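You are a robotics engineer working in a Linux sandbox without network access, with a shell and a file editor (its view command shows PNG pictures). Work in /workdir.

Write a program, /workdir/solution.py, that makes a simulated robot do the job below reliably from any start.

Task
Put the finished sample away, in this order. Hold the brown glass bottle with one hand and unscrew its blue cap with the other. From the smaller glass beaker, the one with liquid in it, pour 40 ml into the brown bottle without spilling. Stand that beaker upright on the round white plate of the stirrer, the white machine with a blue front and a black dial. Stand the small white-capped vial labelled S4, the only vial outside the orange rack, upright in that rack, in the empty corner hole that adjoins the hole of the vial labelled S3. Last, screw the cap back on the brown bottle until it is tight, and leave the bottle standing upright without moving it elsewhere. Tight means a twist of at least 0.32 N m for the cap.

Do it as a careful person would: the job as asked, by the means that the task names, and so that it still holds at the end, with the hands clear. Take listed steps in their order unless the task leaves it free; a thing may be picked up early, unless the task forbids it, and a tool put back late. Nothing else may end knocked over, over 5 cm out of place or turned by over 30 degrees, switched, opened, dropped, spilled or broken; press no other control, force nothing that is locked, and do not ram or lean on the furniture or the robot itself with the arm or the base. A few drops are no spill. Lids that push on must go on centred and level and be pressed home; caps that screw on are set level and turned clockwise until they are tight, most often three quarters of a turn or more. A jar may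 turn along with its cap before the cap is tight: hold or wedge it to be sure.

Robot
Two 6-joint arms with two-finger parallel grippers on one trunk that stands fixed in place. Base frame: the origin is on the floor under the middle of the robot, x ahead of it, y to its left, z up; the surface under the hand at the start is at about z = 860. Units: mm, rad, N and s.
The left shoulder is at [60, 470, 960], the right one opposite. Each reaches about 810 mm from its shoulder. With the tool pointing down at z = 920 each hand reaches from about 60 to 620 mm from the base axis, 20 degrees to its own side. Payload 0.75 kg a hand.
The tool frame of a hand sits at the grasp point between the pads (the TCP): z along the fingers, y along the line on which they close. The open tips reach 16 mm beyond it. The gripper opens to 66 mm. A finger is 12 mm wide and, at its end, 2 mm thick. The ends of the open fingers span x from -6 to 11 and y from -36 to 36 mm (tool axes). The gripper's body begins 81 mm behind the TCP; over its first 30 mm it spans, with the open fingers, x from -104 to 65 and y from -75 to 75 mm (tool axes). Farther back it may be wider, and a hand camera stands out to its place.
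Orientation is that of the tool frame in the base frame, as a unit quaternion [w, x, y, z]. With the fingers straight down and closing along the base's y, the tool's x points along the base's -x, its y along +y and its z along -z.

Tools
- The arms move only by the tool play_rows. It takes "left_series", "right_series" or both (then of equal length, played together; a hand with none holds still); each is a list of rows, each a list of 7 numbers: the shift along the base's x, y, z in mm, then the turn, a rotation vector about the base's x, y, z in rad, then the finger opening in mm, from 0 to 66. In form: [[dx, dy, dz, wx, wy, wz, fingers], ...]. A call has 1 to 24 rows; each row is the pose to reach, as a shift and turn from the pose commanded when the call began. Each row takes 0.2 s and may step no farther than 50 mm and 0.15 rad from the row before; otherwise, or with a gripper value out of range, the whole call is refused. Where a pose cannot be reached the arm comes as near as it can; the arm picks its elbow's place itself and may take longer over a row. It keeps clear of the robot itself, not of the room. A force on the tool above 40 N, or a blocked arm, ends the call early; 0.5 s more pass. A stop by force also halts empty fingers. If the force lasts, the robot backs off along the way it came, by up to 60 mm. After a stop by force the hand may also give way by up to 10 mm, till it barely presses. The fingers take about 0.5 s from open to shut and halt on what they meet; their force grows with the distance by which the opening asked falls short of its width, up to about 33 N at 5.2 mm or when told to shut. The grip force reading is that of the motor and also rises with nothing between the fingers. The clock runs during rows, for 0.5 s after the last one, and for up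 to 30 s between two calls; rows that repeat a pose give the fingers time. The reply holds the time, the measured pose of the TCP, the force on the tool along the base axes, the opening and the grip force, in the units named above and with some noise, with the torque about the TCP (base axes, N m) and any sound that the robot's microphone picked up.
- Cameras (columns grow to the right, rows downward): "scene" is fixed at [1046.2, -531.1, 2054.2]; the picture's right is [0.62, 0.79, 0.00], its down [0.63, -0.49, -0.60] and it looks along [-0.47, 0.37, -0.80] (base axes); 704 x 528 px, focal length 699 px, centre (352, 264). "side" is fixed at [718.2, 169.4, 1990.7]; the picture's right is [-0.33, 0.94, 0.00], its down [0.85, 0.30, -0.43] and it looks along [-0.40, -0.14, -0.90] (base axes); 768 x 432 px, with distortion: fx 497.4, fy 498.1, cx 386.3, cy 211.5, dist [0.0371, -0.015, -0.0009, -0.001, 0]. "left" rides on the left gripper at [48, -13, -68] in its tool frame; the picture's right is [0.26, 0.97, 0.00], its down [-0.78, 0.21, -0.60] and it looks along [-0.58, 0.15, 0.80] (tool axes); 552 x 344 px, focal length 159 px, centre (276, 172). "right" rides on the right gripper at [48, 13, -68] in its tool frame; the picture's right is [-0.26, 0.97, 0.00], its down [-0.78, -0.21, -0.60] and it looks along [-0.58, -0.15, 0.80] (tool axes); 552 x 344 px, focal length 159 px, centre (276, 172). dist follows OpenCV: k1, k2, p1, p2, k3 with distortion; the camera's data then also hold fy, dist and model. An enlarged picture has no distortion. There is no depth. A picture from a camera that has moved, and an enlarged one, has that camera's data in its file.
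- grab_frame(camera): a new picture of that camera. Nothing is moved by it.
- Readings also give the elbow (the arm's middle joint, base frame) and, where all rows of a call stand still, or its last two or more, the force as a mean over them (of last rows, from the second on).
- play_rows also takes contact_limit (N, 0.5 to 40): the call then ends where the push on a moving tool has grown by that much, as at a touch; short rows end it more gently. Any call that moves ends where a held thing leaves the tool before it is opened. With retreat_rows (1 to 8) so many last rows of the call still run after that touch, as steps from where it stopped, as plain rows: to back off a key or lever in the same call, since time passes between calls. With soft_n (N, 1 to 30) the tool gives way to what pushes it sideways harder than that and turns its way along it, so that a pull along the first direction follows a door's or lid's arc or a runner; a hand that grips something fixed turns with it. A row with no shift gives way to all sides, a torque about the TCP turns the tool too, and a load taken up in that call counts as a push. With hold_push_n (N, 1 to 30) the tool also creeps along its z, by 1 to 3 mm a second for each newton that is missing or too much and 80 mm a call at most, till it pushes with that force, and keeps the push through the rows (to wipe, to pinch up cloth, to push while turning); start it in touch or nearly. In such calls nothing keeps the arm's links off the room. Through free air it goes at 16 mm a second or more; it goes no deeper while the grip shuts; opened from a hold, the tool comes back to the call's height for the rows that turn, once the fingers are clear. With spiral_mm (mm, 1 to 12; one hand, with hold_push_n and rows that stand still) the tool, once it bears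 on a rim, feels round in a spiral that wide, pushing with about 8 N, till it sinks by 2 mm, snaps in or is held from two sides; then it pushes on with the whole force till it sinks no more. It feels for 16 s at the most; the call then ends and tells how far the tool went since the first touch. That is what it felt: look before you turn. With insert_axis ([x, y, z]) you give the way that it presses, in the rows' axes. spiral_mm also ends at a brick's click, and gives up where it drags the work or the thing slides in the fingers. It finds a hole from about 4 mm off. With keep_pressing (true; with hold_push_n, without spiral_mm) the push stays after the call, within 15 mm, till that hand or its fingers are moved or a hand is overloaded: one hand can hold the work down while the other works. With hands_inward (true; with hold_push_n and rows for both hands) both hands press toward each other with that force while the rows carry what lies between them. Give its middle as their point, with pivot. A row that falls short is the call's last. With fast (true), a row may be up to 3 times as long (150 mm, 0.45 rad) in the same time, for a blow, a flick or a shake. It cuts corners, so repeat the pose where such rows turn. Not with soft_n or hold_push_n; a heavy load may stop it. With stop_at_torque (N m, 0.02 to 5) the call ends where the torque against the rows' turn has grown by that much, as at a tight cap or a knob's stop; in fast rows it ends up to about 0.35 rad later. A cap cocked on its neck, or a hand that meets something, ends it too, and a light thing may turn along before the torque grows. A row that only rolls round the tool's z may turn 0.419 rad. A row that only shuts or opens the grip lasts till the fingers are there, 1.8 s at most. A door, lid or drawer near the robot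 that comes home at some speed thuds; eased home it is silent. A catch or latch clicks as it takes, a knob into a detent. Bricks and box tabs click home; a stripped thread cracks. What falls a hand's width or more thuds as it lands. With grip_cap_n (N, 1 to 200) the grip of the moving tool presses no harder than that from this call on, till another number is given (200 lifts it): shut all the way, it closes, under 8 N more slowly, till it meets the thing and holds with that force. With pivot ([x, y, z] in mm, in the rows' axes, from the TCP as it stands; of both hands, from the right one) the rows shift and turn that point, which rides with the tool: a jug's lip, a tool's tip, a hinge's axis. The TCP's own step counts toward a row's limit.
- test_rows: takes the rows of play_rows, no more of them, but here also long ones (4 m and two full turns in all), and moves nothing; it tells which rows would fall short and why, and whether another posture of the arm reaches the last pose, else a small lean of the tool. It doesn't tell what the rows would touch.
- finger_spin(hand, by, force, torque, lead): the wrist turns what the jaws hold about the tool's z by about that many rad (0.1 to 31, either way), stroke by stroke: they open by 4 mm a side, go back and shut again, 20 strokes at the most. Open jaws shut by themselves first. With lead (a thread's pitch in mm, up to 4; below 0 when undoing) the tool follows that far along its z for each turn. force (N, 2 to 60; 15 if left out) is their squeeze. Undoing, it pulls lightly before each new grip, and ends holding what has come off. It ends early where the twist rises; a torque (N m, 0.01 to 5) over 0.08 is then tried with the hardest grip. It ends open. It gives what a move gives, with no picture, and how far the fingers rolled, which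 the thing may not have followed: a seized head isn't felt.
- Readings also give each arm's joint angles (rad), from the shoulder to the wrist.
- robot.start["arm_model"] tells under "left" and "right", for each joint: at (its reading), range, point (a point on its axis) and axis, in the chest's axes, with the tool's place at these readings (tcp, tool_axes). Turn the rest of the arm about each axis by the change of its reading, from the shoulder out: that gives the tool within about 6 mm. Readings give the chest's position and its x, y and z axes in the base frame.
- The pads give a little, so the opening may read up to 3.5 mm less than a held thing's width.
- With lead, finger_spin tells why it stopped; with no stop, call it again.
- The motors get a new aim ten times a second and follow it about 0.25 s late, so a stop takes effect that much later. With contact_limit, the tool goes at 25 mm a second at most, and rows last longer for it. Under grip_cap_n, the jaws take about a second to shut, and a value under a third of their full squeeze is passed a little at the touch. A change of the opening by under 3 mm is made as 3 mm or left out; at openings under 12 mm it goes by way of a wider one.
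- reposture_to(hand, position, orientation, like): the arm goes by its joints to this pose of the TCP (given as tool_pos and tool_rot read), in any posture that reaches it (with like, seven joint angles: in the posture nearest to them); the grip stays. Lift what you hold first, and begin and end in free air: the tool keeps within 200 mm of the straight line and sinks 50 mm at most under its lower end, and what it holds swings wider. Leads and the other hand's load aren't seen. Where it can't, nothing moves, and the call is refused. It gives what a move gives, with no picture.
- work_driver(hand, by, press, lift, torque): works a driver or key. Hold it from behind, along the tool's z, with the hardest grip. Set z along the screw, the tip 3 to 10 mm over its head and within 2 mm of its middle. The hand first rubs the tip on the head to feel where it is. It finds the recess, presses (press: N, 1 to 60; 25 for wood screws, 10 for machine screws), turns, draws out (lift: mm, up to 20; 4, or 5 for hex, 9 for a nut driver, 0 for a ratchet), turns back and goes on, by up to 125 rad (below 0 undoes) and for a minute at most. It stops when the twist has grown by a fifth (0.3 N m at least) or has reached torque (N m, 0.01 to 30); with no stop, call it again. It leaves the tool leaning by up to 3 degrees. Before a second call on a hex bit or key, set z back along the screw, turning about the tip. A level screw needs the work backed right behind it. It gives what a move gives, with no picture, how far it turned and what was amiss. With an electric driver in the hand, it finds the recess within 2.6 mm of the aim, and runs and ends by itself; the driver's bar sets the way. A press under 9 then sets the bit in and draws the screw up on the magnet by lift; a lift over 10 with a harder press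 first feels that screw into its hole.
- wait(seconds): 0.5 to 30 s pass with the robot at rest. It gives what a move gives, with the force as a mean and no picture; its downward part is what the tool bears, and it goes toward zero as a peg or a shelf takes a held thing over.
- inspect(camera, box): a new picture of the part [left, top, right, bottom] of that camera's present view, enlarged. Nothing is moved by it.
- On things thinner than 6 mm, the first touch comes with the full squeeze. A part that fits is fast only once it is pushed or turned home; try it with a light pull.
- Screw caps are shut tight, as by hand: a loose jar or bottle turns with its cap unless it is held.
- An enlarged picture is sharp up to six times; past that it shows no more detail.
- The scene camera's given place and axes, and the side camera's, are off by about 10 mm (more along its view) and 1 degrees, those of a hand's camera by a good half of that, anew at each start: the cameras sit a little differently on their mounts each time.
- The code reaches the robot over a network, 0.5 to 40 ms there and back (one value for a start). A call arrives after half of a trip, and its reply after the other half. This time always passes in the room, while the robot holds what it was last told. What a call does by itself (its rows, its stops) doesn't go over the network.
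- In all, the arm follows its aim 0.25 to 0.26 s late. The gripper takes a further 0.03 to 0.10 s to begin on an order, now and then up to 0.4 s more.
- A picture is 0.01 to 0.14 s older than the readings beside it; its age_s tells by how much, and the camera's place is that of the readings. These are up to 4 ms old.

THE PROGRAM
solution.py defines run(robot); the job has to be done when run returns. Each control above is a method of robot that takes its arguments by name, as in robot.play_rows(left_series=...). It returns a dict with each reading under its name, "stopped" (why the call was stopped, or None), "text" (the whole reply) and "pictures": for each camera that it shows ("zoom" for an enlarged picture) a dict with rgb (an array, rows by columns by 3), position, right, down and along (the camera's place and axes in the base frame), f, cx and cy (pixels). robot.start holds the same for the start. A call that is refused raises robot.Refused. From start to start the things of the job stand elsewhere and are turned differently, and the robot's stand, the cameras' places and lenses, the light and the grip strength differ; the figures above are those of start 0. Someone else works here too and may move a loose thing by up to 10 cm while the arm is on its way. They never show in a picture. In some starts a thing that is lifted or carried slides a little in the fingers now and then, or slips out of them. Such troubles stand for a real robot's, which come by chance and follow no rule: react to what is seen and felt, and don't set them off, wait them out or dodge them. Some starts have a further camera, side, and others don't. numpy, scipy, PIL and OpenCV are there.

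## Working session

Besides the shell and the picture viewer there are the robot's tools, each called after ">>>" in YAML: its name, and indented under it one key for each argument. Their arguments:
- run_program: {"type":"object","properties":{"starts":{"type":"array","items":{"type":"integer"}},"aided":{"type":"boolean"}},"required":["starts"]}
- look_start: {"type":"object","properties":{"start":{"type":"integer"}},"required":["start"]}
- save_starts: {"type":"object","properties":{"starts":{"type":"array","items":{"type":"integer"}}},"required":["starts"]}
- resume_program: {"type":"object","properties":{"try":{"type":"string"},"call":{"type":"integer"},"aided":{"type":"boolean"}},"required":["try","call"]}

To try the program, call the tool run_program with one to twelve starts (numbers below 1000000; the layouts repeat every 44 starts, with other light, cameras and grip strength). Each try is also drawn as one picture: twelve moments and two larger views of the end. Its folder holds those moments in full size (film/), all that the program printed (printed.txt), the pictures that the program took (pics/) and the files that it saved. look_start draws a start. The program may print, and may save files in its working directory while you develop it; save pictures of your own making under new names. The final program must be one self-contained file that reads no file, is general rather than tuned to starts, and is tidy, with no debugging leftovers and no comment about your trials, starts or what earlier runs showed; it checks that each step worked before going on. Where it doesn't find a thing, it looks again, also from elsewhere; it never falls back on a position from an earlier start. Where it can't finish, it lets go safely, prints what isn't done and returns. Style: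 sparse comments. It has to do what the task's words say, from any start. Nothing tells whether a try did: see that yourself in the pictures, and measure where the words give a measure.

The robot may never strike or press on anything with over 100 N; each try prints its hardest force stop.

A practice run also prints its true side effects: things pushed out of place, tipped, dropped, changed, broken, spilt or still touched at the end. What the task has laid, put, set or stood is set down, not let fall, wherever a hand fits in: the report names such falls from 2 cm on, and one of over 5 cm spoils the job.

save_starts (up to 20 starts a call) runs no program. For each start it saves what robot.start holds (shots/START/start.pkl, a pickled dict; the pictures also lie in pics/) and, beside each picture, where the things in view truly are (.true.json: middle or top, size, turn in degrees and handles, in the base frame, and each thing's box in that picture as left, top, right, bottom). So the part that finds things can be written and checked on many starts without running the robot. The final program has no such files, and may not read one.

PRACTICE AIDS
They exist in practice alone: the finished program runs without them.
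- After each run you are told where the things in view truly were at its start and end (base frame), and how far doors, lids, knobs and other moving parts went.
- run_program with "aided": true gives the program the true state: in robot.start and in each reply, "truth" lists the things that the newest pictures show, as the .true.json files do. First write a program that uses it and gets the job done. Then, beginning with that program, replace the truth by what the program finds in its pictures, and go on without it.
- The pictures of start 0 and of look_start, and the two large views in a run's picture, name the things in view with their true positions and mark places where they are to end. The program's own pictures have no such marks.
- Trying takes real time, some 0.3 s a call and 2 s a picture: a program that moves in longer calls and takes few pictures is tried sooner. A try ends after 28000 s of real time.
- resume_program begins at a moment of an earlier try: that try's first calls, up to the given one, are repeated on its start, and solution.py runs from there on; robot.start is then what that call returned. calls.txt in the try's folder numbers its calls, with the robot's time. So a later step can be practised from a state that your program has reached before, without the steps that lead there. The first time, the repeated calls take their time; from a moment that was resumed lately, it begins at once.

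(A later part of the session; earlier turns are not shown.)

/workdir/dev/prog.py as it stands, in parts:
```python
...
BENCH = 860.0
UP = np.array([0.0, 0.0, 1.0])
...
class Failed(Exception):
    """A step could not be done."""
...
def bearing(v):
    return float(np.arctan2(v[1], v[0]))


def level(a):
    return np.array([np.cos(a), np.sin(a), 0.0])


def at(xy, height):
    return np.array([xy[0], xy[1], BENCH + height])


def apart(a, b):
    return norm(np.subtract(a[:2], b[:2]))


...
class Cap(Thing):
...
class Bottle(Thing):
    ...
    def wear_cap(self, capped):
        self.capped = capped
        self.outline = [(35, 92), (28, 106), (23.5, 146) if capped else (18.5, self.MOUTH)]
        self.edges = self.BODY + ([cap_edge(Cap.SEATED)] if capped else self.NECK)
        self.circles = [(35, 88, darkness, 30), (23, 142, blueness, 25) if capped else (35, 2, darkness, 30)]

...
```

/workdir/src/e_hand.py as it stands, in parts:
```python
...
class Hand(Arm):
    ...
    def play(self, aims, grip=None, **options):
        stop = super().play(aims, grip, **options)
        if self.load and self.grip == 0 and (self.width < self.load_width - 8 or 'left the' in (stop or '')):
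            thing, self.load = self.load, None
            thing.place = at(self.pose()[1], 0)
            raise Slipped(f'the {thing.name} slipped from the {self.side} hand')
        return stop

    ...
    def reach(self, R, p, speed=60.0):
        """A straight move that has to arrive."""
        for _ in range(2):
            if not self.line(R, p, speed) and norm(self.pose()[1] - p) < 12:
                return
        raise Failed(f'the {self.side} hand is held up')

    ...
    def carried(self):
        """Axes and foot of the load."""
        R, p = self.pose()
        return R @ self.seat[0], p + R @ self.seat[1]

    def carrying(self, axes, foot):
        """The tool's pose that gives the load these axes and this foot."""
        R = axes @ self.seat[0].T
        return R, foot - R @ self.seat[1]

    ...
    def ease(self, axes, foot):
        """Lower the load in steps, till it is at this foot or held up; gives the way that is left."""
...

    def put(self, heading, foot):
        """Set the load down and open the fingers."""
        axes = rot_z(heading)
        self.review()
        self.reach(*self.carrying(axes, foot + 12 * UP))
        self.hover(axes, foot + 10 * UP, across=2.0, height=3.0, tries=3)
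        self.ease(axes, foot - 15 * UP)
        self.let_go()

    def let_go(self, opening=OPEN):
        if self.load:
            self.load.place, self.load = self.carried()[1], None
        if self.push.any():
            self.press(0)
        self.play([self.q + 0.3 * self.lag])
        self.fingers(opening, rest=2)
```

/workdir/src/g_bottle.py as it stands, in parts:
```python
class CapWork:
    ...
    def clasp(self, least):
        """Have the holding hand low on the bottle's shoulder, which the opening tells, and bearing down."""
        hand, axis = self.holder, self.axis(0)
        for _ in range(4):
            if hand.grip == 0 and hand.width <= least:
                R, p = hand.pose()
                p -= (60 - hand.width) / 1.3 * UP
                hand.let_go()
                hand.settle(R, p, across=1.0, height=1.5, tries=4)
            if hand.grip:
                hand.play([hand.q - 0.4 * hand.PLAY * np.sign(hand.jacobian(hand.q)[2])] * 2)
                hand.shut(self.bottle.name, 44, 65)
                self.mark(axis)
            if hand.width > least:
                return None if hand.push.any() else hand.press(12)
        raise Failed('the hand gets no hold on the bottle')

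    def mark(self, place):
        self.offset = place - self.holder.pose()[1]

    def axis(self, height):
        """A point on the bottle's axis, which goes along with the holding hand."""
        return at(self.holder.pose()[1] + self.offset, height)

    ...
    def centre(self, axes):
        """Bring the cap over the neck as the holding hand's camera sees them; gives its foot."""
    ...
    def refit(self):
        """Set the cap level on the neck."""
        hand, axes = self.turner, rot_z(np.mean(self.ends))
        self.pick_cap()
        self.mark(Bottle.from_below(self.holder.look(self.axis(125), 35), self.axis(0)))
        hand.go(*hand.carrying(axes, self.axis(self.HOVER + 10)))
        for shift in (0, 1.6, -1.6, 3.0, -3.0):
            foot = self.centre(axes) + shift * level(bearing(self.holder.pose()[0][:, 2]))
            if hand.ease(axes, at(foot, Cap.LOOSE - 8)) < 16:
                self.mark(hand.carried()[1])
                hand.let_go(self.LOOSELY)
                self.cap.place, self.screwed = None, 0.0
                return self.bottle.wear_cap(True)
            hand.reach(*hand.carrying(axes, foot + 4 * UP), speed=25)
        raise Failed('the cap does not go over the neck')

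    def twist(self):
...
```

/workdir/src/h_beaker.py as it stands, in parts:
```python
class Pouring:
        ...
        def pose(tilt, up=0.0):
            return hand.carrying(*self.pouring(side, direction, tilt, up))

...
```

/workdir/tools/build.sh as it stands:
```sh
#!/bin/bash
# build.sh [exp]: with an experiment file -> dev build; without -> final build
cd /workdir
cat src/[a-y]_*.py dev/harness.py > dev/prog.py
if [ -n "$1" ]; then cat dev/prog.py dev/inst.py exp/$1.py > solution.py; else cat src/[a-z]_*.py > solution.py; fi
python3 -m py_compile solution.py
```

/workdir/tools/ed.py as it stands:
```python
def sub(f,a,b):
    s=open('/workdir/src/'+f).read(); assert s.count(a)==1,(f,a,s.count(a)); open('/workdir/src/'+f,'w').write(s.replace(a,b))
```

>>> resume_program:
  try: "031_start119"
  call: 376
  aided: true

```text
start 119: the program ran to its end; ended at 1317 s after 324 calls; force stops 0; side effects: reagent is still touched; reagent/cap is still touched; reagent/cap does not stay where it was left; picture: runs/033_start119/film.png
truly, at the start (base frame, mm): lab bottle middle [471.0, -73.0, 928.0], turned -95.0 degrees; small beaker middle [437.0, -286.0, 896.0], turned 69.0 degrees; stirrer plate top [700.0, -220.0, 930.0], turned -90.0 degrees; sample vial middle [400.0, 0.0, 888.0], turned -90.0 degrees; vial rack back third hole top [583.0, 34.0, 864.0], turned -87.0 degrees; cap middle [471.0, -73.0, 989.0], turned -95.0 degrees; fluorescence detector zero key middle [601.0, 540.0, 992.0], slid to -0.0 (shut 0.0, open 1.0); fluorescence detector ex key middle [600.0, 560.0, 999.0], slid to -0.0 (shut 0.0, open 1.0); fluorescence detector read key middle [601.0, 540.0, 961.0], slid to -0.0 (shut 0.0, open 1.0); vial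 cap middle [400.0, 0.0, 914.0], turned -90.0 degrees; fluorescence detector ok key middle [600.0, 568.0, 953.0], slid to -0.0 (shut 0.0, open 1.0); medium beaker middle [535.0, -210.0, 907.0], turned -70.0 degrees; cell lid middle [694.0, 411.0, 1059.0], turned to -0.0 degrees (shut 0.0, open 120.0); bottle cap middle [650.0, -95.0, 1023.0], turned -90.0 degrees; sponge middle [525.0, -350.0, 873.0]; glass syringe middle [537.0, 274.0, 865.0], turned 86.0 degrees
truly, at the end (base frame, mm): lab bottle middle [459.0, -41.0, 929.0], turned -77.0 degrees; small beaker middle [700.0, -221.0, 966.0], turned 66.0 degrees; stirrer plate top [700.0, -220.0, 930.0], turned -90.0 degrees; sample vial middle [585.0, 34.0, 892.0], turned -76.0 degrees; vial rack back third hole top [583.0, 35.0, 864.0], turned -87.0 degrees; cap middle [461.0, -44.0, 1021.0], turned -48.0 degrees; vial cap middle [541.0, 32.0, 918.0], turned -84.0 degrees; sample vial middle [541.0, 32.0, 892.0], turned -84.0 degrees; stir bar middle [538.0, -111.0, 864.0], turned -70.0 degrees; vial cap middle [539.0, 74.0, 918.0], turned -92.0 degrees; vial cap middle [585.0, 34.0, 918.0], turned -76.0 degrees; sample vial middle [539.0, 74.0, 892.0], turned -92.0 degrees; vial cap middle [581.0, 77.0, 918.0], turned -79.0 degrees; vial cap middle [537.0, 116.0, 918.0], turned -100.0 degrees; vial rack middle [560.0, 75.0, 873.0], turned -87.0 degrees; sample vial middle [581.0, 77.0, 892.0], turned -79.0 degrees
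truly, parts that move: fluorescence detector zero key slides from 0 (shut) to 1 (open) mm: -0 at the start, -0 to -0 on the way, -0 at the end; fluorescence detector ex key slides from 0 (shut) to 1 (open) mm: -0 at the start, -0 to -0 on the way, -0 at the end; fluorescence detector read key slides from 0 (shut) to 1 (open) mm: -0 at the start, -0 to -0 on the way, -0 at the end; fluorescence detector ok key slides from 0 (shut) to 1 (open) mm: -0 at the start, -0 to -0 on the way, -0 at the end; cell lid turns from 0 (shut) to 120 (open) degrees: -0 at the start, -0 to -0 on the way, -0 at the end; fluorescence detector digit three key slides from 0 (shut) to 1 (open) mm: -0 at the start, -0 to -0 on the way, -0 at the end; fluorescence detector em key slides from 0 (shut) to 1 (open) mm: -0 at the start, -0 to -0 on the way, -0 at the end; fluorescence detector digit two key slides from 0 (shut) to 1 (open) mm: -0 at the start, -0 to -0 on the way, -0 at the end
[0.9 2.4] [2. 2.] z 120.2 seen [-0.1  0.5] true [ 0.  1. 66.]
6 (-2.5, 0) above [-2.9  0.8] [-3.  0.] z 135.8 seen [-1.9 -0.3] true [-2. -1. 80.]
    stopped in row 3 (right hand): it sank and bears again, or is held from two sides; the commanded pose is now the measured one ['the right tool went since the first touch: [2.4, 1.7, -15.1]', 'stopped in row 3 (right hand): it sank and bears again, or is held from two sides; the commanded pose is now the measured one'] 9s [  2.4   1.9 -15.4] [13.5 11.3 11.3] T+0.09 hw 54.7 False
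    z 120.3 [-0.2  0.4] [464.0, -54.0, 993.0] 0 [464.0, -54.0, 928.0] 0
7 (0, -2.5) above [-0.2 -2.4] [ 0. -4.] z 135.9 seen [-0.3 -3.1] true [ 0. -4. 81.]
    None ['the right tool went since the first touch: [-0.2, 6.0, -14.6]'] 17s [ -0.1   5.9 -14.6] [-0.9 -6.1  6.2] T+0.02 hw 54.0 True
    z 121.4 [-0.5  1.2] [463.0, -50.0, 995.0] 4 [464.0, -50.0, 928.0] 0
8 (3, 3) above [2.8 2.9] [3. 1.] z 137.0 seen [3.5 3.1] true [ 4.  1. 82.]
    stopped in row 3 (right hand): it sank and bears again, or is held from two sides; the commanded pose is now the measured one ['the right tool went since the first touch: [-3.8, -1.4, -16.5]', 'stopped in row 3 (right hand): it sank and bears again, or is held from two sides; the commanded pose is now the measured one'] 11s [ -4.   -1.4 -16.7] [9.1 8.5 8.5] T+0.12 hw 53.8 False
    z 120.3 [-0.9  1. ] [462.0, -51.0, 993.0] 0 [462.0, -51.0, 928.0] 0
9 (-3, -3) above [-3.  -3.4] [-2. -5.] z 135.5 seen [-2.6 -3.4] true [-1. -5. 81.]
    stopped in row 3 (right hand): it sank and bears again, or is held from two sides; the commanded pose is now the measured one ['the right tool went since the first touch: [1.3, 5.8, -15.5]', 'stopped in row 3 (right hand): it sank and bears again, or is held from two sides; the commanded pose is now the measured one'] 10s [  1.    5.9 -15.5] [8.6 7.8 7.7] T+0.13 hw 53.3 False
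    z 120.0 [-1.6  1.7] [460.0, -48.0, 993.0] 0 [460.0, -48.0, 928.0] 0
10 (0, 0) above [-0.9  1.9] [1. 0.] z 136.0 seen [-0.5 -0.3] true [ 1. -4. 81.]
    stopped in row 3 (right hand): it sank and bears again, or is held from two sides; the commanded pose is now the measured one ['the right tool went since the first touch: [0.5, 5.2, -14.7]', 'stopped in row 3 (right hand): it sank and bears again, or is held from two sides; the commanded pose is now the measured one'] 17s [  0.    5.  -14.5] [4.  3.2 3.7] T+0.05 hw 52.3 False
    z 121.6 [-1.5  2.2] [460.0, -43.0, 994.0] 3 [460.0, -43.0, 928.0] 0
```

```bash
cd /workdir; cut -c1-260 runs/033_start119/printed.txt | sed 's/stopped in row 3 (right hand): it sank and bears again, or is held from two sides; the commanded pose is now the measured one/SANK/g' | head -40; cat runs/033_start119/printed.txt | sed 's/stopped in row 3 (right hand): it sank and bears again, or is held from two sides; the commanded pose is now the measured one/SANK/g' | head -20 | cut -c1-250
```

```text
0 (1.5, 0) above [1.2 0.3] [0. 0.] z 120.5 seen [ 0.5 -0.1] true [-1.  0. 65.]
1 (0, 1.5) above [-0.4  1.9] [-1.  1.] z 135.9 seen [-0.1  1.7] true [-1.  1. 81.]
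    SANK ['the right tool went since the first touch: [1.0, -2.3, -16.0]', 'stopped in row 3 (right hand): it sank and bears again, or is h
    z 120.1 [ 0.4 -0.4] [469.0, -61.0, 993.0] 0 [469.0, -61.0, 928.0] 0
2 (-1.5, 0) above [-1.2 -0.2] [-2.  0.] z 135.2 seen [-1.6 -0.3] true [-2.  0. 80.]
    SANK ['the right tool went since the first touch: [1.9, 0.9, -14.1]', 'stopped in row 3 (right hand): it sank and bears again, or is he
    z 121.1 [ 0.4 -0. ] [467.0, -59.0, 994.0] 3 [468.0, -59.0, 928.0] 0
3 (0, -1.5) above [ 1.  -0.6] [ 1. -2.] z 136.1 seen [ 1.4 -1.3] true [ 1. -2. 81.]
    SANK ['the right tool went since the first touch: [-1.0, 1.7, -16.0]', 'stopped in row 3 (right hand): it sank and bears again, or is h
    z 120.1 [-0.2  0.3] [466.0, -57.0, 993.0] 0 [466.0, -57.0, 928.0] 0
4 (2.5, 0) above [ 2.8 -0. ] [ 3. -1.] z 136.8 seen [ 3.2 -0.6] true [ 3. -2. 82.]
    None ['the right tool went since the first touch: [-1.1, 6.0, -0.3]'] 17s [-1.1  6.5 -0.6] [ 1.7 -2.2 19.8] T+0.13 hw 54.7 True
    z 136.3 [2.4 5.1] [466.0, -50.0, 1010.0] 2 [464.0, -54.0, 928.0] 0
5 (0, 2.5) above [0.9 2.4] [2. 2.] z 120.2 seen [-0.1  0.5] true [ 0.  1. 66.]
6 (-2.5, 0) above [-2.9  0.8] [-3.  0.] z 135.8 seen [-1.9 -0.3] true [-2. -1. 80.]
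    SANK ['the right tool went since the first touch: [2.4, 1.7, -15.1]', 'stopped in row 3 (right hand): it sank and bears again, or is he
    z 120.3 [-0.2  0.4] [464.0, -54.0, 993.0] 0 [464.0, -54.0, 928.0] 0
7 (0, -2.5) above [-0.2 -2.4] [ 0. -4.] z 135.9 seen [-0.3 -3.1] true [ 0. -4. 81.]
    None ['the right tool went since the first touch: [-0.2, 6.0, -14.6]'] 17s [ -0.1   5.9 -14.6] [-0.9 -6.1  6.2] T+0.02 hw 54.0 True
    z 121.4 [-0.5  1.2] [463.0, -50.0, 995.0] 4 [464.0, -50.0, 928.0] 0
8 (3, 3) above [2.8 2.9] [3. 1.] z 137.0 seen [3.5 3.1] true [ 4.  1. 82.]
    SANK ['the right tool went since the first touch: [-3.8, -1.4, -16.5]', 'stopped in row 3 (right hand): it sank and bears again, or is 
    z 120.3 [-0.9  1. ] [462.0, -51.0, 993.0] 0 [462.0, -51.0, 928.0] 0
9 (-3, -3) above [-3.  -3.4] [-2. -5.] z 135.5 seen [-2.6 -3.4] true [-1. -5. 81.]
    SANK ['the right tool went since the first touch: [1.3, 5.8, -15.5]', 'stopped in row 3 (right hand): it sank and bears again, or is he
    z 120.0 [-1.6  1.7] [460.0, -48.0, 993.0] 0 [460.0, -48.0, 928.0] 0
10 (0, 0) above [-0.9  1.9] [1. 0.] z 136.0 seen [-0.5 -0.3] true [ 1. -4. 81.]
    SANK ['the right tool went since the first touch: [0.5, 5.2, -14.7]', 'stopped in row 3 (right hand): it sank and bears again, or is he
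    z 121.6 [-1.5  2.2] [460.0, -43.0, 994.0] 3 [460.0, -43.0, 928.0] 0
0 (1.5, 0) above [1.2 0.3] [0. 0.] z 120.5 seen [ 0.5 -0.1] true [-1.  0. 65.]
1 (0, 1.5) above [-0.4  1.9] [-1.  1.] z 135.9 seen [-0.1  1.7] true [-1.  1. 81.]
    SANK ['the right tool went since the first touch: [1.0, -2.3, -16.0]', 'SANK'] 12s [  0.8  -2.2 -16. ] [-5.5 -5.2 -3.3] T-0.01 hw 57.1 False
    z 120.1 [ 0.4 -0.4] [469.0, -61.0, 993.0] 0 [469.0, -61.0, 928.0] 0
2 (-1.5, 0) above [-1.2 -0.2] [-2.  0.] z 135.2 seen [-1.6 -0.3] true [-2.  0. 80.]
    SANK ['the right tool went since the first touch: [1.9, 0.9, -14.1]', 'SANK'] 6s [  1.9   1.  -14.2] [-5.2 -5.6 -2.9] T-0.03 hw 56.6 False
    z 121.1 [ 0.4 -0. ] [467.0, -59.0, 994.0] 3 [468.0, -59.0, 928.0] 0
3 (0, -1.5) above [ 1.  -0.6] [ 1. -2.] z 136.1 seen [ 1.4 -1.3] true [ 1. -2. 81.]
    SANK ['the right tool went since the first touch: [-1.0, 1.7, -16.0]', 'SANK'] 12s [ -1.1   1.8 -16. ] [15.5 12.8 11.8] T-0.02 hw 55.2 False
    z 120.1 [-0.2  0.3] [466.0, -57.0, 993.0] 0 [466.0, -57.0, 928.0] 0
4 (2.5, 0) above [ 2.8 -0. ] [ 3. -1.] z 136.8 seen [ 3.2 -0.6] true [ 3. -2. 82.]
    None ['the right tool went since the first touch: [-1.1, 6.0, -0.3]'] 17s [-1.1  6.5 -0.6] [ 1.7 -2.2 19.8] T+0.13 hw 54.7 True
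    z 136.3 [2.4 5.1] [466.0, -50.0, 1010.0] 2 [464.0, -54.0, 928.0] 0
5 (0, 2.5) above [0.9 2.4] [2. 2.] z 120.2 seen [-0.1  0.5] true [ 0.  1. 66.]
6 (-2.5, 0) above [-2.9  0.8] [-3.  0.] z 135.8 seen [-1.9 -0.3] true [-2. -1. 80.]
    SANK ['the right tool went since the first touch: [2.4, 1.7, -15.1]', 'SANK'] 9s [  2.4   1.9 -15.4] [13.5 11.3 11.3] T+0.09 hw 54.7 False
    z 120.3 [-0.2  0.4] [464.0, -54.0, 993.0] 0 [464.0, -54.0, 928.0] 0
7 (0, -2.5) above [-0.2 -2.4] [ 0. -4.] z 135.9 seen [-0.3 -3.1] true [ 0. -4. 81.]
    None ['the right tool went since the first touch: [-0.2, 6.0, -14.6]'] 17s [ -0.1   5.9 -14.6] [-0.9 -6.1  6.2] T+0.02 hw 54.0 True
    z 121.4 [-0.5  1.2] [463.0, -50.0, 995.0] 4 [464.0, -50.0, 928.0] 0
```

```bash
cd /workdir; PYTHONPATH=tools python3 - <<'EOF'
from ed import sub
sub('g_bottle.py', """        for shift in (0, 1.6, -1.6, 3.0, -3.0):
            foot = self.centre(axes) + shift * level(bearing(self.holder.pose()[0][:, 2]))
            if hand.ease(axes, at(foot, Cap.LOOSE - 8)) < 16:
                self.mark(hand.carried()[1])
                hand.let_go(self.LOOSELY)
                self.cap.place, self.screwed = None, 0.0
                return self.bottle.wear_cap(True)
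            hand.reach(*hand.carrying(axes, foot + 4 * UP), speed=25)
        raise Failed('the cap does not go over the neck')
""", """        for _ in range(4):
            if hand.ease(axes, at(self.centre(axes), Cap.LOOSE - 8)) > 16:
                hand.feel_in()
            foot = hand.carried()[1]
            if foot[2] < BENCH + Cap.LOOSE + 8 and apart(foot, self.axis(0)) < 9:
                self.mark(foot)
                hand.let_go(self.LOOSELY)
                self.cap.place, self.screwed = None, 0.0
                return self.bottle.wear_cap(True)
            hand.reach(*hand.carrying(axes, at(foot, self.HOVER + 4)), speed=25)
            self.clasp(53)
        raise Failed('the cap does not go over the neck')
""")
sub('e_hand.py', """    def put(self, heading, foot):
""", """    def feel_in(self):
        \"\"\"Feel round on a rim till the load sinks in.\"\"\"
        if not self.play([self.q + self.lag] * 3, hold_push_n=4, spiral_mm=4, insert_axis=[0, 0, -1]):
            self.aim = self.q

    def put(self, heading, foot):
""")
EOF
cat src/h_beaker.py src/i_vial.py src/z_run.py; cat exp/f1.py; cat dev/plan.py
```

```text
class Pouring:
    """The right hand pours in stages, reading the beaker's level on the bench between them."""

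    WANTED, GRIP, PITCH, SLIDE = 40.0, 38.0, np.radians(35), 13.0

    def __init__(self, job):
        self.job, self.hand, self.beaker, self.bottle = job, job.right, job.beaker, job.bottle
        self.full = self.spout = None
        self.offset = -0.01

    def viewpoints(self, heading):
        place = at(self.beaker.place, 0)
        return [(facing(heading, 1.45), place + 125 * UP + 10 * level(heading)),
                (facing(heading, 1.0), place + 112 * UP - 48 * level(heading))]

    def grasp_way(self, heading, place):
        R = facing(heading, self.PITCH)
        return [(R, place + self.GRIP * UP - back * level(heading) + up * UP) for back, up in ((60, 35), (45, 12), (20, 4), (0, 0))]

    def plan_look(self):
        toward = bearing(self.beaker.place - self.hand.base)
        return self.hand.best([(abs(swerve), self.viewpoints(toward + swerve)) for swerve in np.arange(-1.2, 1.3, 0.2)], width=OPEN)

    def measure(self):
        """How much is in the beaker, by two pictures from the hand and one from the scene camera."""
        self.hand.fingers(OPEN, rest=0)
        views, = self.job.inspect(self.hand, self.beaker, self.plan_look)
        place, amounts = self.beaker.place, []
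        for view in [self.job.bench.zoom(self.beaker.middle(), 55)] + views:
            if self.beaker.confirm(view):
                amounts.append(self.beaker.content(view))
                if view is views[0]:
                    self.spout = self.beaker.spout(view)
        self.beaker.place = place
        amounts = [amount for amount in amounts if amount is not None]
        if not amounts:
            raise Failed('the level in the beaker does not show')
        return float(np.median(amounts))

    def pouring(self, side, direction, tilt, up=0.0):
        """Axes and foot of the beaker when it pours over the rim at this side of the hand, into this direction."""
        axes = turn(tilt * np.cross(UP, level(direction))) @ rot_z(direction - side)
        lip = at(self.bottle.place, Bottle.MOUTH + 7 + min(25, 11 / np.tan(max(tilt, 0.1))) + up) - 6 * level(direction)
        return axes, lip - axes @ (Beaker.RIM * level(side) + Beaker.HEIGHT * UP)

    def plan_pour(self):
        """Heading of the grasp, side of the rim to pour over (clear of the spout) and direction to pour in."""
        hand, place = self.hand, self.beaker.place
        toward, onward = bearing(place - hand.base), bearing(self.bottle.place - hand.base)
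        seat = facing(0, self.PITCH)
        plans = []
        for side in np.arange(-1.0, 1.1, 0.25):
            ways = []
            for direction in onward + side + np.arange(-1.2, 1.3, 0.15):
                tipped = [self.pouring(side, direction, tilt) for tilt in (0.6, 0.9, 1.2, 1.47)]
                ways.append((0.5 * abs(direction - side - onward) + 0.8 * abs(side),
                             [(axes @ seat, foot + self.GRIP * axes[:, 2]) for axes, foot in tipped], direction))
            grasps = [(abs(swerve), self.grasp_way(toward + swerve, place), toward + swerve) for swerve in np.arange(-0.9, 1.0, 0.15)
                      if abs(wrap(toward + swerve + side - self.spout)) > 0.8]
            try:
                first, _, heading = hand.cheapest(grasps, [self.beaker], OPEN)
                second, _, direction = hand.cheapest(ways, [self.beaker], 52)
            except Failed:
                continue
            plans.append((first + second, heading, side, direction))
        if not plans:
            raise Failed('there is no room to pour')
        return min(plans)[1:]

    def lift(self, heading):
        """Grasp the beaker and lift it a little."""
        hand, beaker = self.hand, self.beaker
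        way = self.grasp_way(heading, beaker.place)
        hand.go(*way[0], speed=120)
        if not beaker.confirm(hand.look(beaker.middle(), beaker.size())):
            raise Failed('the beaker is no longer where it was')
        way = self.grasp_way(heading, beaker.place)
        hand.reach(*way[1])
        hand.settle(*way[1], across=2.0, height=3.0, tries=3)
        hand.reach(*way[3], speed=45)
        hand.settle(*way[3], across=1.2, height=2.0)
        hand.shut(beaker.name, 48, 56)
        hand.take(beaker, heading, self.GRIP)
        hand.reach(*hand.carrying(rot_z(heading), beaker.place + 40 * UP))
        hand.review(self.SLIDE)

    def back_off(self, heading):
        R, p = self.hand.pose()
        self.hand.reach(R, p - 48 * level(heading) + 24 * UP)
        self.hand.reach(R, p - 65 * level(heading) + 60 * UP, speed=100)

    def check_bottle(self):
        """The bottle has to show, through the beaker or to the scene camera, where it was measured."""
        bottle = self.bottle
        for look in (self.hand.look, self.job.bench.zoom):
            place, _, share = fit([look(bottle.middle(), bottle.size())], bottle.edges, bottle.place, reaches=(8, 4, 2, 1.3))
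            if share[0] > 0.25 and apart(place, bottle.place) < 7:
                return
        raise Failed('the bottle is not seen under the beaker')

    def tip(self, side, direction, start, end):
        """Tilt the beaker slowly over the bottle's mouth and back; gives the tilt reached, or None if it has slid."""
        hand, tilt = self.hand, start

        def pose(tilt, up=0.0):
            return hand.carrying(*self.pouring(side, direction, tilt, up))

        hand.go(*pose(0.5, 20), speed=140)
        hand.review(self.SLIDE)
        self.check_bottle()
        try:
            hand.along([pose(0.5 + s * (start - 0.5), 20 - 20 * s) for s in hand.eased(8)])
            slid = None
            for ahead in (0.33, 0.22, 0.12, 0.05, 0.0):
                if ahead and end - ahead < tilt + 0.04:
                    continue
                before, slid = slid, hand.review(self.SLIDE)
                if slid != before:
                    tilt = min(tilt, np.arccos(hand.carried()[0][2, 2]))
                    lip = hand.seat[1] + hand.seat[0] @ (Beaker.RIM * level(side) + Beaker.HEIGHT * UP)
                    hand.line(*pose(tilt), speed=25)
                    hand.settle(*pose(tilt), across=1.5, height=2.5, point=lip, tries=4)
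                doubt = hand.pose()[0][2] @ (hand.seat[0] - hand.first_seat[0])[:, 2]
                goal = end - ahead - (0.017 + max(doubt, 0) if slid else 0)
                hand.along([pose(a) for a in np.linspace(tilt, goal, int(abs(goal - tilt) / 0.008) + 2)[1:]], rest=2)
                tilt = goal
            hand.call('wait', seconds=5)
            return None if hand.review() else np.arccos(hand.carried()[0][2, 2])
        finally:
            hand.along([pose(tilt + s * (0.5 - tilt), 20 * s ** 2) for s in hand.eased(10)])

    def pour(self):
        hand, reached = self.hand, None
        self.job.look_at(hand, self.bottle)
        for _ in range(6):
            content = self.measure()
            self.full = content if self.full is None else self.full
            missing = self.WANTED - (self.full - content)
            if missing < 1.5:
                return print(f'Poured {self.full - content:.1f} ml.')
            if reached is not None:
                self.offset = np.clip(reached - Beaker.tilt_for(content), -0.03, self.offset + 0.017)
            aim = content - (missing - 8 if missing > 20 else missing - 0.3)
            heading, side, direction = self.plan_pour()
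            self.lift(heading)
            reached = self.tip(side, direction, Beaker.tilt_for(content) + self.offset - 0.1, Beaker.tilt_for(aim) + self.offset)
            home = hand.home[1]
            hand.go(*hand.carrying(rot_z(heading), home + 40 * UP), speed=140)
            hand.put(heading, home)
            self.back_off(heading)
        raise Failed('the amount is not right yet')

    def carry_to_plate(self):
        hand, job, plate = self.hand, self.job, self.job.plate
        job.look_at(hand, plate)
        job.inspect(hand, self.beaker, self.plan_look)
        home = self.beaker.place
        toward = bearing(home - hand.base)
        _, heading = hand.best([(abs(swerve), self.grasp_way(toward + swerve, home), toward + swerve)
                                for swerve in np.arange(-0.9, 1.0, 0.15)], [self.beaker], OPEN)
        self.lift(heading)
        hand.reach(*hand.carrying(rot_z(heading), home + 135 * UP), speed=100)
        heading, foot = bearing(plate.place - hand.base), plate.place + Plate.TOP * UP
        axes = rot_z(heading)
        hand.go(*hand.carrying(axes, foot + 65 * UP - 170 * level(heading)), speed=140)
        hand.review(self.SLIDE)
        hand.reach(*hand.carrying(axes, foot + 45 * UP - 30 * level(heading)), speed=90)
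        hand.put(heading, foot)
        self.back_off(heading)
        hand.reach(facing(heading, 0.9), hand.pose()[1] - 30 * level(heading) + 30 * UP, speed=100)

    def stand(self):
        plate = self.job.plate
        if apart(self.beaker.place, plate.place) > 60:
            self.carry_to_plate()
        self.job.verify(self.hand, self.beaker, plate.place + Plate.TOP * UP, 35)


class Racking:
    """The left hand, camera on top, stands the vial in the rack."""

    GRIP, SLIDE = 58.0, 3.0

    def __init__(self, job):
        self.job, self.hand, self.vial, self.rack = job, job.left, job.vial, job.rack
        self.hole = self.pitch = None

    def plan_read(self):
        hand, rack = self.hand, self.rack
        ahead = bearing(rack.axes[:, 0])
        return hand.best([(abs(swerve + 0.3) + (back - 90) / 100, [(facing(ahead + swerve, 1.0), at(rack.place - back * level(ahead + swerve), 135))])
                          for swerve in np.arange(-0.7, 0.3, 0.2) for back in (90, 120, 150)])

    def choose_hole(self):
        """The back corner behind the front corner's vial that reads S3."""
        (view,), = self.job.inspect(self.hand, self.rack, self.plan_read)
        view = self.hand.look(self.rack.place + self.rack.axes @ [-21, 0, 40], 50)
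        leads = {}
        for y in (-42, 42):
            one, _, three = label_scores(view, self.rack.hole((-21, y)) - Rack.FLOOR * UP)
            leads[y] = three - one
        if abs(leads[42] - leads[-42]) < 0.1:
            raise Failed('the labels in the rack cannot be read')
        self.hole = 21, max(leads, key=leads.get)

    def tool(self, heading, pitch, foot):
        return facing(heading, pitch, np.pi), foot + self.GRIP * UP - 7 * level(heading)

    def plan_insert(self):
        hand, foot = self.hand, self.rack.hole(self.hole)
        toward = bearing(foot - hand.base)
        options = [(3 * (0.9 - pitch) + abs(swerve - 0.2), [self.tool(toward + swerve, pitch, foot + h * UP) for h in (72, 30)], toward + swerve, pitch)
                   for pitch in np.arange(0.5, 0.91, 0.1) for swerve in (-0.3, -0.2, 0.2, 0.3)]
        poses, heading, pitch = hand.best(options, width=30)
        return poses[:1], heading, pitch

    def plan_pick(self):
        hand, foot = self.hand, at(self.vial.place, 0)
        toward = bearing(foot - hand.base)
        options = [(abs(swerve - 0.2), [self.tool(toward + swerve, self.pitch, foot + h * UP - b * level(toward + swerve)) for h, b in ((45, 20), (25, 10), (0, 0))],
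                    toward + swerve) for swerve in np.r_[-1.2:-0.15:0.15, 0.2:1.3:0.15]]
        poses, heading = hand.best(options, [self.vial], 46)
        return poses[:1], heading

    def pick(self):
        hand = self.hand
        hand.rise()
        hand.fingers(46, rest=0)
        _, heading = self.job.inspect(hand, self.vial, self.plan_pick)
        R, p = self.tool(heading, self.pitch, self.vial.place)
        hand.reach(R, p, speed=40)
        hand.settle(R, p, across=1.0, height=1.5)
        hand.shut(self.vial.name, 25, 32)
        self.vial.confirm(hand.look(self.vial.place + 60 * UP, 25))
        hand.take(self.vial, heading, 54)
        hand.reach(R, p + 30 * UP)
        hand.review(self.SLIDE)

    def insert(self, inward):
        """Lower the vial into its hole, trying a little nearer and farther if it meets the rack's top."""
        hand, axes, foot = self.hand, rot_z(inward), self.rack.hole(self.hole)
        hand.go(*hand.carrying(axes, foot + 72 * UP))
        hand.hover(axes, foot + 66 * UP, across=2.0, height=4, tries=3)
        hand.review(self.SLIDE)
        hand.reach(*hand.carrying(axes, foot + 30 * UP), speed=30)
        self.rack.confirm(hand.look(self.rack.middle(), 90))
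        for shift in (0, 2.5, -2.5):
            foot = self.rack.hole(self.hole) + shift * level(inward)
            hand.review(self.SLIDE)
            hand.hover(axes, foot + 28 * UP, across=0.7)
            if hand.ease(axes, foot - 5 * UP) < 15:
                hand.let_go(37)
                R, p = hand.pose()
                return hand.reach(R, p + 35 * UP - 10 * level(inward), speed=40)
            hand.reach(*hand.carrying(axes, foot + 34 * UP), speed=25)
        hand.reach(*hand.carrying(axes, foot + 60 * UP), speed=30)
        raise Failed('the vial does not go into its hole')

    def stow(self):
        if self.hole is None:
            self.choose_hole()
        if self.rack.gap(self.vial.place[None]) > 0:
            _, inward, self.pitch = self.job.inspect(self.hand, self.rack, self.plan_insert)
            self.pick()
            self.insert(inward)
        foot = self.rack.hole(self.hole)
        self.vial.place = foot
        self.job.verify(self.hand, self.vial, foot, 6)


def attempt(job, name, step, tries=7):
    """Do a step, starting it anew after a trouble; tells whether it is done."""
    for _ in range(tries):
        try:
            step()
            return True
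        except Exception as trouble:
            print(f'Trouble in {name}: {trouble}.')
            if not (job.withdraw() or job.withdraw()):
                break
    return False


def run(robot):
    job = Job(robot)
    caps, pouring, racking = CapWork(job), Pouring(job), Racking(job)
    steps = [('finding the things', job.survey), ('opening the bottle', caps.open), ('pouring 40 ml', pouring.pour),
             ('standing the beaker on the stirrer', pouring.stand), ('standing vial S4 in the rack', racking.stow),
             ('closing the bottle', caps.close)]
    for k, (name, step) in enumerate(steps):
        if not attempt(job, name, step):
            print('Not done: ' + ', '.join(name for name, _ in steps[k:]) + '.')
            return
    print('All done.')
watch(Hand,'shut',lambda s,o,*a:fmt(s.side,a[0],s.width,s.pose()[1]-[0,0,BENCH]))
watch(Hand,'ease',lambda s,o,*a:fmt(who(3,1),o,*ft(s),s.carried()[1]-[0,0,BENCH]))
watch(CapWork,'stroke',lambda s,o,*a:fmt(a[0],s.heading(),*ft(s.turner),'tw',s.twist(),s.turner.pose()[1]-[0,0,BENCH],'hw',s.holder.width,(o or '')[:60]) if s.turner.grip==0 else None)
watch(CapWork,'hold',lambda s,o,*a:fmt(s.holder.side,s.pitch,*s.ends,'w',s.holder.width))
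watch(CapWork,'tighten',lambda s,o,*a:G.update(tw=round(s.twist(),2),screwed=round(s.screwed,1)) or fmt(s.screwed,s.twist()))
watch(Beaker,'content',lambda s,o,*a:fmt(o))
watch(Pouring,'plan_pour',lambda s,o,*a:fmt(*o,'spout',s.spout))
watch(Pouring,'tip',lambda s,o,*a:fmt(*np.degrees(a[2:]),o and np.degrees(o),'offset',np.degrees(s.offset)))
watch(Pouring,'measure',lambda s,o,*a:G.setdefault('ml',[]).append(round(o,1)) or fmt(o))
watch(Racking,'choose_hole',lambda s,o,*a:fmt(s.hole,s.rack.hole(s.hole)))
watch(Bench,'calibrate',lambda s,o,*a:fmt(sum(x[0] is a[0] for x in s.sightings)))
watch(Job,'search',lambda s,o,*a:print('searched',a[1].name,G['r'].n) or fmt(a[1].name,a[1].place))
watch(Bottle,'confirm',lambda s,o,*a:fmt(o,s.capped,'blue',np.median(a[0].sample(a[0].signal(blueness),a[0].project(s.place+ring(8,130,12))[None]))))
_review=Hand.review
def review(s,limit=np.inf):
    old=s.seat; look=s.look; box=[]
    s.look=lambda *a:box.append(look(*a)) or box[-1]
    try: return _review(s,limit)
    finally:
        del s.look
        cl=type(s.load).__name__; ax,foot=s.carried(); t=G['r'].truth.get(TN[cl][0]); e=''
        if cl=='Vial': t=G['r'].vial
        if t: e=fmt('err',foot+ax[:,2]*TN[cl][1]-t['centre'],'tilt',np.degrees(np.arccos(min(1,ax[2,2]))),t.get('tilt'))
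        say('review',cl,who(2,2),'same' if s.seat[1] is old[1] else fmt('NEW turn',np.degrees(turn_of(s.seat[0]@s.first_seat[0].T)),'foot',s.seat[1]-s.first_seat[1]),e)
        if cl=='Beaker':
            v=box[0]; v.signals={}; v.tool=s.pose(); v.seat=old; v.truth=t; name='f%03d_r_Beaker'%G['r'].n; keep(name,v)
            cv2.imwrite(name+'.jpg',drawfit(v,s.load.edges,foot,ax)[...,::-1])
Hand.review=review
RESUME=None
def run(robot):
    r=G['r']=Log(robot); G['keep']=True
    if RESUME: k0,(job,caps,pouring,racking)=restore(r,RESUME)
    else: k0=0; job=Job(r); caps,pouring,racking=CapWork(job),Pouring(job),Racking(job)
    def survey():
        job.survey(); say(*[fmt(t.name,t.place) for t in job.things])
    steps=[survey,caps.open,pouring.pour,pouring.stand,racking.stow,caps.close]
    for k,step in list(enumerate(steps))[k0:]:
        say('=====',k,step.__name__)
        for _ in range(5):
            try: step(); break
            except Exception as e:
                say(traceback.format_exc()); print('FAIL',step.__name__,r.n,repr(e))
                if not isinstance(e,Failed): return
                if not (job.withdraw() or job.withdraw()): return
        else: return
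        light(job); save(r,'s%d'%(k+1),(k+1,(job,caps,pouring,racking)))
    print('DONE',G.get('ml'),G.get('tw'),G.get('screwed'))
from dbg import *
LAY=pickle.load(open('layouts.pkl','rb'))
class Fake:
    def __init__(s,st): s.start=st
def world(s):
    st=pickle.load(open(f'/workdir/shots/{s}/start.pkl','rb')); job=Job(Fake(st)); T=LAY[s]
    g=lambda n:at(list(T[n])[0],0)
    P=g('stirrer plate'); job.plate.place=P; job.bottle.place=g('lab bottle'); job.beaker.place=g('small beaker'); job.vial.place=P+[-300,220,0]; job.rack.place=P+[-140,295,0]; job.rack.axes=rot_z(.05); job.large_beaker.place=P+[-165,10,0]
    for h in job.hands:
        hd=-0.15*np.sign(h.base[1]); h.q=h.solve(facing(hd,1.2),at(h.base+260*level(hd),290))
    return job,list(T['small beaker'].values())[0]['yaw']
if __name__=='__main__':
  for s in map(int,sys.argv[1:]):
    job,yaw=world(s); c=CapWork(job); L,R=job.hands; t=time.time(); o=[s,'d%d'%apart(job.bottle.place,R.base)]
    try:
        H=c.holder=min(job.hands,key=lambda h:c.plan(h)[0]); T=c.turner=H.other; q0=H.q
        v,Rh=c.plan_hold(); H.q=H.solve(Rh,at(job.bottle.place,104)-4*Rh[:,2]); H.width=57
        o+=[H.side+' hold sw%.2f p%.2f rm%d'%(wrap(bearing(Rh[:,2])-bearing(job.bottle.place-H.base)),-np.arcsin(Rh[2,2]),H.room([H.q],[job.bottle]))]
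        pitch,ends=c.strokes(T); tw=bearing(job.bottle.place-T.base); o+=['lean%.2f %.1f..%.1f'%(np.pi/2-pitch,ends[0]-tw,ends[1]-tw)]; H.q=q0; tw=bearing(job.bottle.place-R.base)
        job.bottle.wear_cap(False); p=Pouring(job); p.spout=np.radians(yaw+180); h,side,d=p.plan_pour()
        seat=facing(0,p.PITCH); path=R.trace([(a@seat,f+38*a[:,2]) for a,f in (p.pouring(side,d,t_) for t_ in (.5,.9,1.2,1.47))])
        o+=['pour sw%.2f side%.2f dir%.2f rm%d st%d q3 %.1f q4 %.1f'%(h-bearing(job.beaker.place-R.base),side,d-side-tw,R.room(path,[job.beaker],52),max(map(R.stretch,path)),max(abs(q[3]) for q in path),min(abs(q[4]) for q in path))]
        k=Racking(job); k.hole=(21,-42); L.q=L.solve(facing(0,1.2),at((320,430),290)); R.q=R.solve(facing(0,1.2),at((320,-430),290)); k.plan_read(); ps,hd,k.pitch=k.plan_insert(); v,hv=k.plan_pick(); o+=['vial p%.1f sw%.2f/%.2f'%(k.pitch,hd-bearing(job.rack.hole(k.hole)-L.base),hv-bearing(job.vial.place-L.base))]
    except Failed as e: o+=[e]
    print(*o,'%.0fs'%(time.time()-t),sep=' | ',flush=True)
```

```bash
cd /workdir; sed -i 's/v,Rh=c.plan_hold()/v,Rh,*_=c.plan_hold()/; s/pitch,ends=c.strokes(T);/pitch,ends=_;/' dev/plan.py; tools/build.sh f1; cd dev; (timeout 570 python3 plan.py $(seq 0 2 43) > /tmp/p0.txt 2>&1 &) ; timeout 570 python3 plan.py $(seq 1 2 43) > /tmp/p1.txt 2>&1; sleep 5; sort -n /tmp/p0.txt /tmp/p1.txt | cut -c1-200
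```

```text
0 | d393 | left hold sw0.00 p-0.00 rm46 | lean0.00 -1.3..1.4 | pour sw0.15 side0.00 dir-0.00 rm26 st510 q3 0.0 q4 0.8 | vial p0.8 sw0.20/0.20 | 2s
1 | d511 | left hold sw0.00 p-0.00 rm36 | lean0.00 -1.3..1.4 | pour sw0.00 side0.25 dir0.75 rm19 st564 q3 0.5 q4 1.0 | vial p0.9 sw0.20/0.20 | 4s
2 | d515 | left hold sw0.75 p-0.00 rm24 | lean0.00 -1.3..1.4 | pour sw0.00 side0.25 dir0.75 rm19 st568 q3 0.5 q4 1.1 | vial p0.8 sw0.20/0.20 | 4s
3 | d462 | left hold sw0.45 p-0.00 rm22 | lean0.00 -1.3..1.4 | pour sw0.00 side0.00 dir0.30 rm26 st571 q3 0.2 q4 0.9 | vial p0.9 sw0.20/0.20 | 2s
4 | d537 | left hold sw0.15 p-0.00 rm26 | lean0.20 -1.0..1.0 | pour sw0.00 side0.25 dir1.05 rm19 st569 q3 0.6 q4 1.3 | vial p0.9 sw0.20/0.20 | 14s
5 | d369 | left hold sw0.15 p-0.00 rm27 | lean0.00 -1.3..1.4 | pour sw0.00 side0.00 dir-0.00 rm26 st490 q3 0.0 q4 0.9 | vial p0.8 sw0.20/0.20 | 2s
6 | d535 | left hold sw0.45 p-0.00 rm14 | lean0.20 -0.6..1.0 | pour sw0.00 side0.25 dir1.05 rm19 st568 q3 0.6 q4 1.3 | vial p0.8 sw0.20/0.20 | 14s
7 | d394 | left hold sw0.30 p-0.00 rm24 | lean0.00 -1.3..1.4 | pour sw0.00 side0.00 dir-0.00 rm26 st511 q3 0.0 q4 0.8 | vial p0.8 sw0.20/0.20 | 2s
8 | d422 | left hold sw0.00 p-0.00 rm47 | lean0.00 -1.3..1.4 | pour sw0.00 side0.00 dir-0.00 rm26 st536 q3 0.0 q4 0.8 | vial p0.9 sw0.20/0.20 | 2s
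9 | d514 | left hold sw0.00 p-0.00 rm29 | lean0.00 -1.3..1.4 | pour sw0.00 side0.25 dir0.75 rm19 st568 q3 0.5 q4 1.1 | vial p0.9 sw0.20/0.20 | 6s
10 | d441 | left hold sw0.00 p-0.00 rm47 | lean0.00 -1.3..1.4 | pour sw0.00 side0.00 dir-0.00 rm26 st554 q3 0.0 q4 0.8 | vial p0.9 sw0.20/0.20 | 4s
11 | d593 | right hold sw0.00 p-0.00 rm47 | lean0.50 -0.8..0.4 | pour sw0.00 side-0.50 dir-1.05 rm12 st568 q3 0.6 q4 1.2 | vial p0.9 sw0.20/0.20 | 17s
12 | d462 | left hold sw0.00 p-0.00 rm47 | lean0.00 -1.3..1.4 | pour sw0.00 side0.00 dir-0.30 rm26 st570 q3 0.2 q4 0.9 | vial p0.9 sw0.20/0.20 | 4s
13 | d605 | right hold sw-0.15 p-0.00 rm36 | lean0.62 -0.9..0.3 | pour sw0.00 side0.50 dir1.05 rm12 st578 q3 0.6 q4 1.3 | vial p0.9 sw0.20/0.20 | 15s
14 | d580 | right hold sw0.00 p-0.00 rm47 | lean0.20 -1.0..1.0 | pour sw0.00 side-0.50 dir-0.90 rm12 st563 q3 0.7 q4 1.1 | vial p0.9 sw0.20/-0.30 | 14s
15 | d506 | left hold sw0.00 p-0.00 rm33 | lean0.00 -1.3..1.4 | pour sw0.00 side0.25 dir0.60 rm19 st569 q3 0.5 q4 1.0 | vial p0.9 sw0.20/0.20 | 4s
16 | d562 | left hold sw0.15 p-0.00 rm23 | lean0.35 -0.4..1.0 | pour sw0.00 side-0.50 dir-0.60 rm12 st571 q3 0.7 q4 0.9 | vial p0.9 sw0.20/0.20 | 14s
17 | d440 | left hold sw0.15 p-0.00 rm28 | lean0.00 -1.3..1.4 | pour sw0.45 side0.25 dir-0.00 rm19 st543 q3 0.3 q4 0.8 | vial p0.6 sw0.20/0.20 | 3s
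18 | d607 | right hold sw-0.30 p-0.00 rm46 | lean0.50 -1.0..0.1 | pour sw0.00 side0.50 dir1.05 rm12 st580 q3 0.6 q4 1.3 | vial p0.9 sw0.20/0.20 | 18s
19 | d489 | left hold sw0.00 p-0.00 rm47 | lean0.00 -1.3..1.4 | pour sw0.00 side0.25 dir0.45 rm19 st563 q3 0.5 q4 0.9 | vial p0.9 sw0.20/0.20 | 6s
20 | d516 | left hold sw0.60 p-0.00 rm19 | lean0.00 -1.3..1.4 | pour sw0.00 side0.25 dir0.75 rm19 st570 q3 0.5 q4 1.1 | vial p0.8 sw0.20/0.20 | 4s
21 | d517 | left hold sw0.60 p-0.00 rm22 | lean0.20 -0.4..1.0 | pour sw0.00 side-0.25 dir-0.75 rm19 st570 q3 0.5 q4 1.1 | vial p0.8 sw0.20/0.20 | 21s
22 | d461 | left hold sw0.45 p-0.00 rm22 | lean0.00 -1.3..1.4 | pour sw0.00 side0.00 dir0.15 rm26 st571 q3 0.1 q4 0.9 | vial p0.9 sw0.20/0.20 | 3s
23 | d448 | left hold sw0.15 p-0.00 rm21 | lean0.00 -1.3..1.4 | pour sw-0.15 side-0.25 dir-0.00 rm19 st550 q3 0.3 q4 0.8 | vial p0.9 sw0.20/0.20 | 4s
24 | d469 | left hold sw0.00 p-0.00 rm47 | lean0.00 -1.3..1.4 | pour sw0.00 side-0.25 dir-0.00 rm19 st569 q3 0.3 q4 0.8 | vial p0.9 sw0.20/0.20 | 2s
25 | d387 | left hold sw0.00 p-0.00 rm35 | lean0.00 -1.3..1.4 | pour sw0.00 side0.00 dir-0.00 rm26 st506 q3 0.0 q4 0.9 | vial p0.9 sw0.20/0.20 | 2s
26 | d441 | left hold sw0.00 p-0.00 rm43 | lean0.00 -1.3..1.4 | pour sw0.30 side0.00 dir-0.00 rm26 st553 q3 0.0 q4 0.8 | vial p0.8 sw0.20/0.20 | 1s
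27 | d535 | left hold sw0.00 p-0.00 rm25 | lean0.20 -1.0..1.0 | pour sw0.00 side0.25 dir1.05 rm19 st567 q3 0.6 q4 1.3 | vial p0.9 sw0.20/0.20 | 14s
28 | d366 | left hold sw0.00 p-0.00 rm46 | lean0.00 -1.3..1.4 | pour sw0.15 side0.00 dir-0.00 rm26 st487 q3 0.0 q4 0.9 | vial p0.9 sw0.20/0.20 | 2s
29 | d508 | left hold sw0.45 p-0.00 rm22 | lean0.00 -1.3..1.4 | pour sw-0.45 side-0.25 dir-0.60 rm19 st571 q3 0.5 q4 1.0 | vial p0.8 sw0.20/0.20 | 2s
30 | d493 | left hold sw0.45 p-0.00 rm23 | lean0.00 -1.3..1.4 | pour sw0.00 side0.25 dir0.45 rm19 st567 q3 0.5 q4 0.9 | vial p0.8 sw0.20/0.20 | 2s
31 | d571 | left hold sw-0.60 p0.15 rm22 | lean0.35 -0.4..0.9 | pour sw0.00 side0.50 dir0.75 rm12 st566 q3 0.7 q4 1.0 | vial p0.8 sw0.20/0.20 | 15s
32 | d539 | left hold sw0.45 p-0.00 rm24 | lean0.20 -0.7..1.0 | pour sw0.00 side0.25 dir1.05 rm19 st570 q3 0.6 q4 1.3 | vial p0.9 sw0.20/0.20 | 18s
33 | d509 | left hold sw0.00 p-0.00 rm31 | lean0.00 -1.3..1.4 | pour sw0.00 side0.25 dir0.75 rm19 st562 q3 0.5 q4 1.0 | vial p0.9 sw0.20/0.20 | 6s
34 | d514 | left hold sw0.00 p-0.00 rm33 | lean0.00 -1.3..1.4 | pour sw0.00 side0.25 dir0.75 rm19 st567 q3 0.5 q4 1.1 | vial p0.9 sw0.20/0.20 | 5s
35 | d406 | left hold sw0.30 p-0.00 rm22 | lean0.00 -1.3..1.4 | pour sw0.15 side0.00 dir-0.00 rm26 st522 q3 0.0 q4 0.8 | vial p0.8 sw0.20/0.20 | 2s
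36 | d431 | left hold sw0.30 p-0.00 rm24 | lean0.00 -1.3..1.4 | pour sw0.00 side0.00 dir-0.00 rm26 st545 q3 0.0 q4 0.8 | vial p0.9 sw0.20/0.20 | 3s
37 | d475 | left hold sw0.00 p-0.00 rm23 | lean0.00 -1.3..1.4 | pour sw0.00 side0.25 dir0.15 rm19 st567 q3 0.4 q4 0.8 | vial p0.8 sw0.20/0.20 | 4s
38 | d492 | left hold sw0.00 p-0.00 rm22 | lean0.00 -1.3..1.4 | pour sw0.00 side0.25 dir0.45 rm19 st566 q3 0.5 q4 0.9 | vial p0.9 sw0.20/0.20 | 3s
39 | d523 | left hold sw0.00 p-0.00 rm26 | lean0.20 -1.0..1.0 | pour sw0.00 side0.25 dir0.90 rm19 st566 q3 0.6 q4 1.2 | vial p0.9 sw0.20/0.20 | 21s
40 | d535 | left hold sw0.00 p-0.00 rm21 | lean0.20 -1.0..1.0 | pour sw0.00 side0.25 dir1.05 rm19 st568 q3 0.6 q4 1.3 | vial p0.9 sw0.20/0.20 | 15s
41 | d485 | left hold sw0.30 p-0.00 rm24 | lean0.00 -1.3..1.4 | pour sw0.00 side0.25 dir0.30 rm19 st568 q3 0.4 q4 0.8 | vial p0.8 sw0.20/0.20 | 4s
42 | d502 | left hold sw0.00 p-0.00 rm36 | lean0.00 -1.3..1.4 | pour sw0.00 side0.25 dir0.60 rm19 st566 q3 0.5 q4 1.0 | vial p0.9 sw0.20/0.20 | 4s
43 | d520 | left hold sw0.15 p-0.00 rm22 | lean0.20 -1.0..1.0 | pour sw0.30 side0.25 dir0.90 rm19 st563 q3 0.6 q4 1.2 | vial p0.6 sw0.20/0.20 | 14s
```

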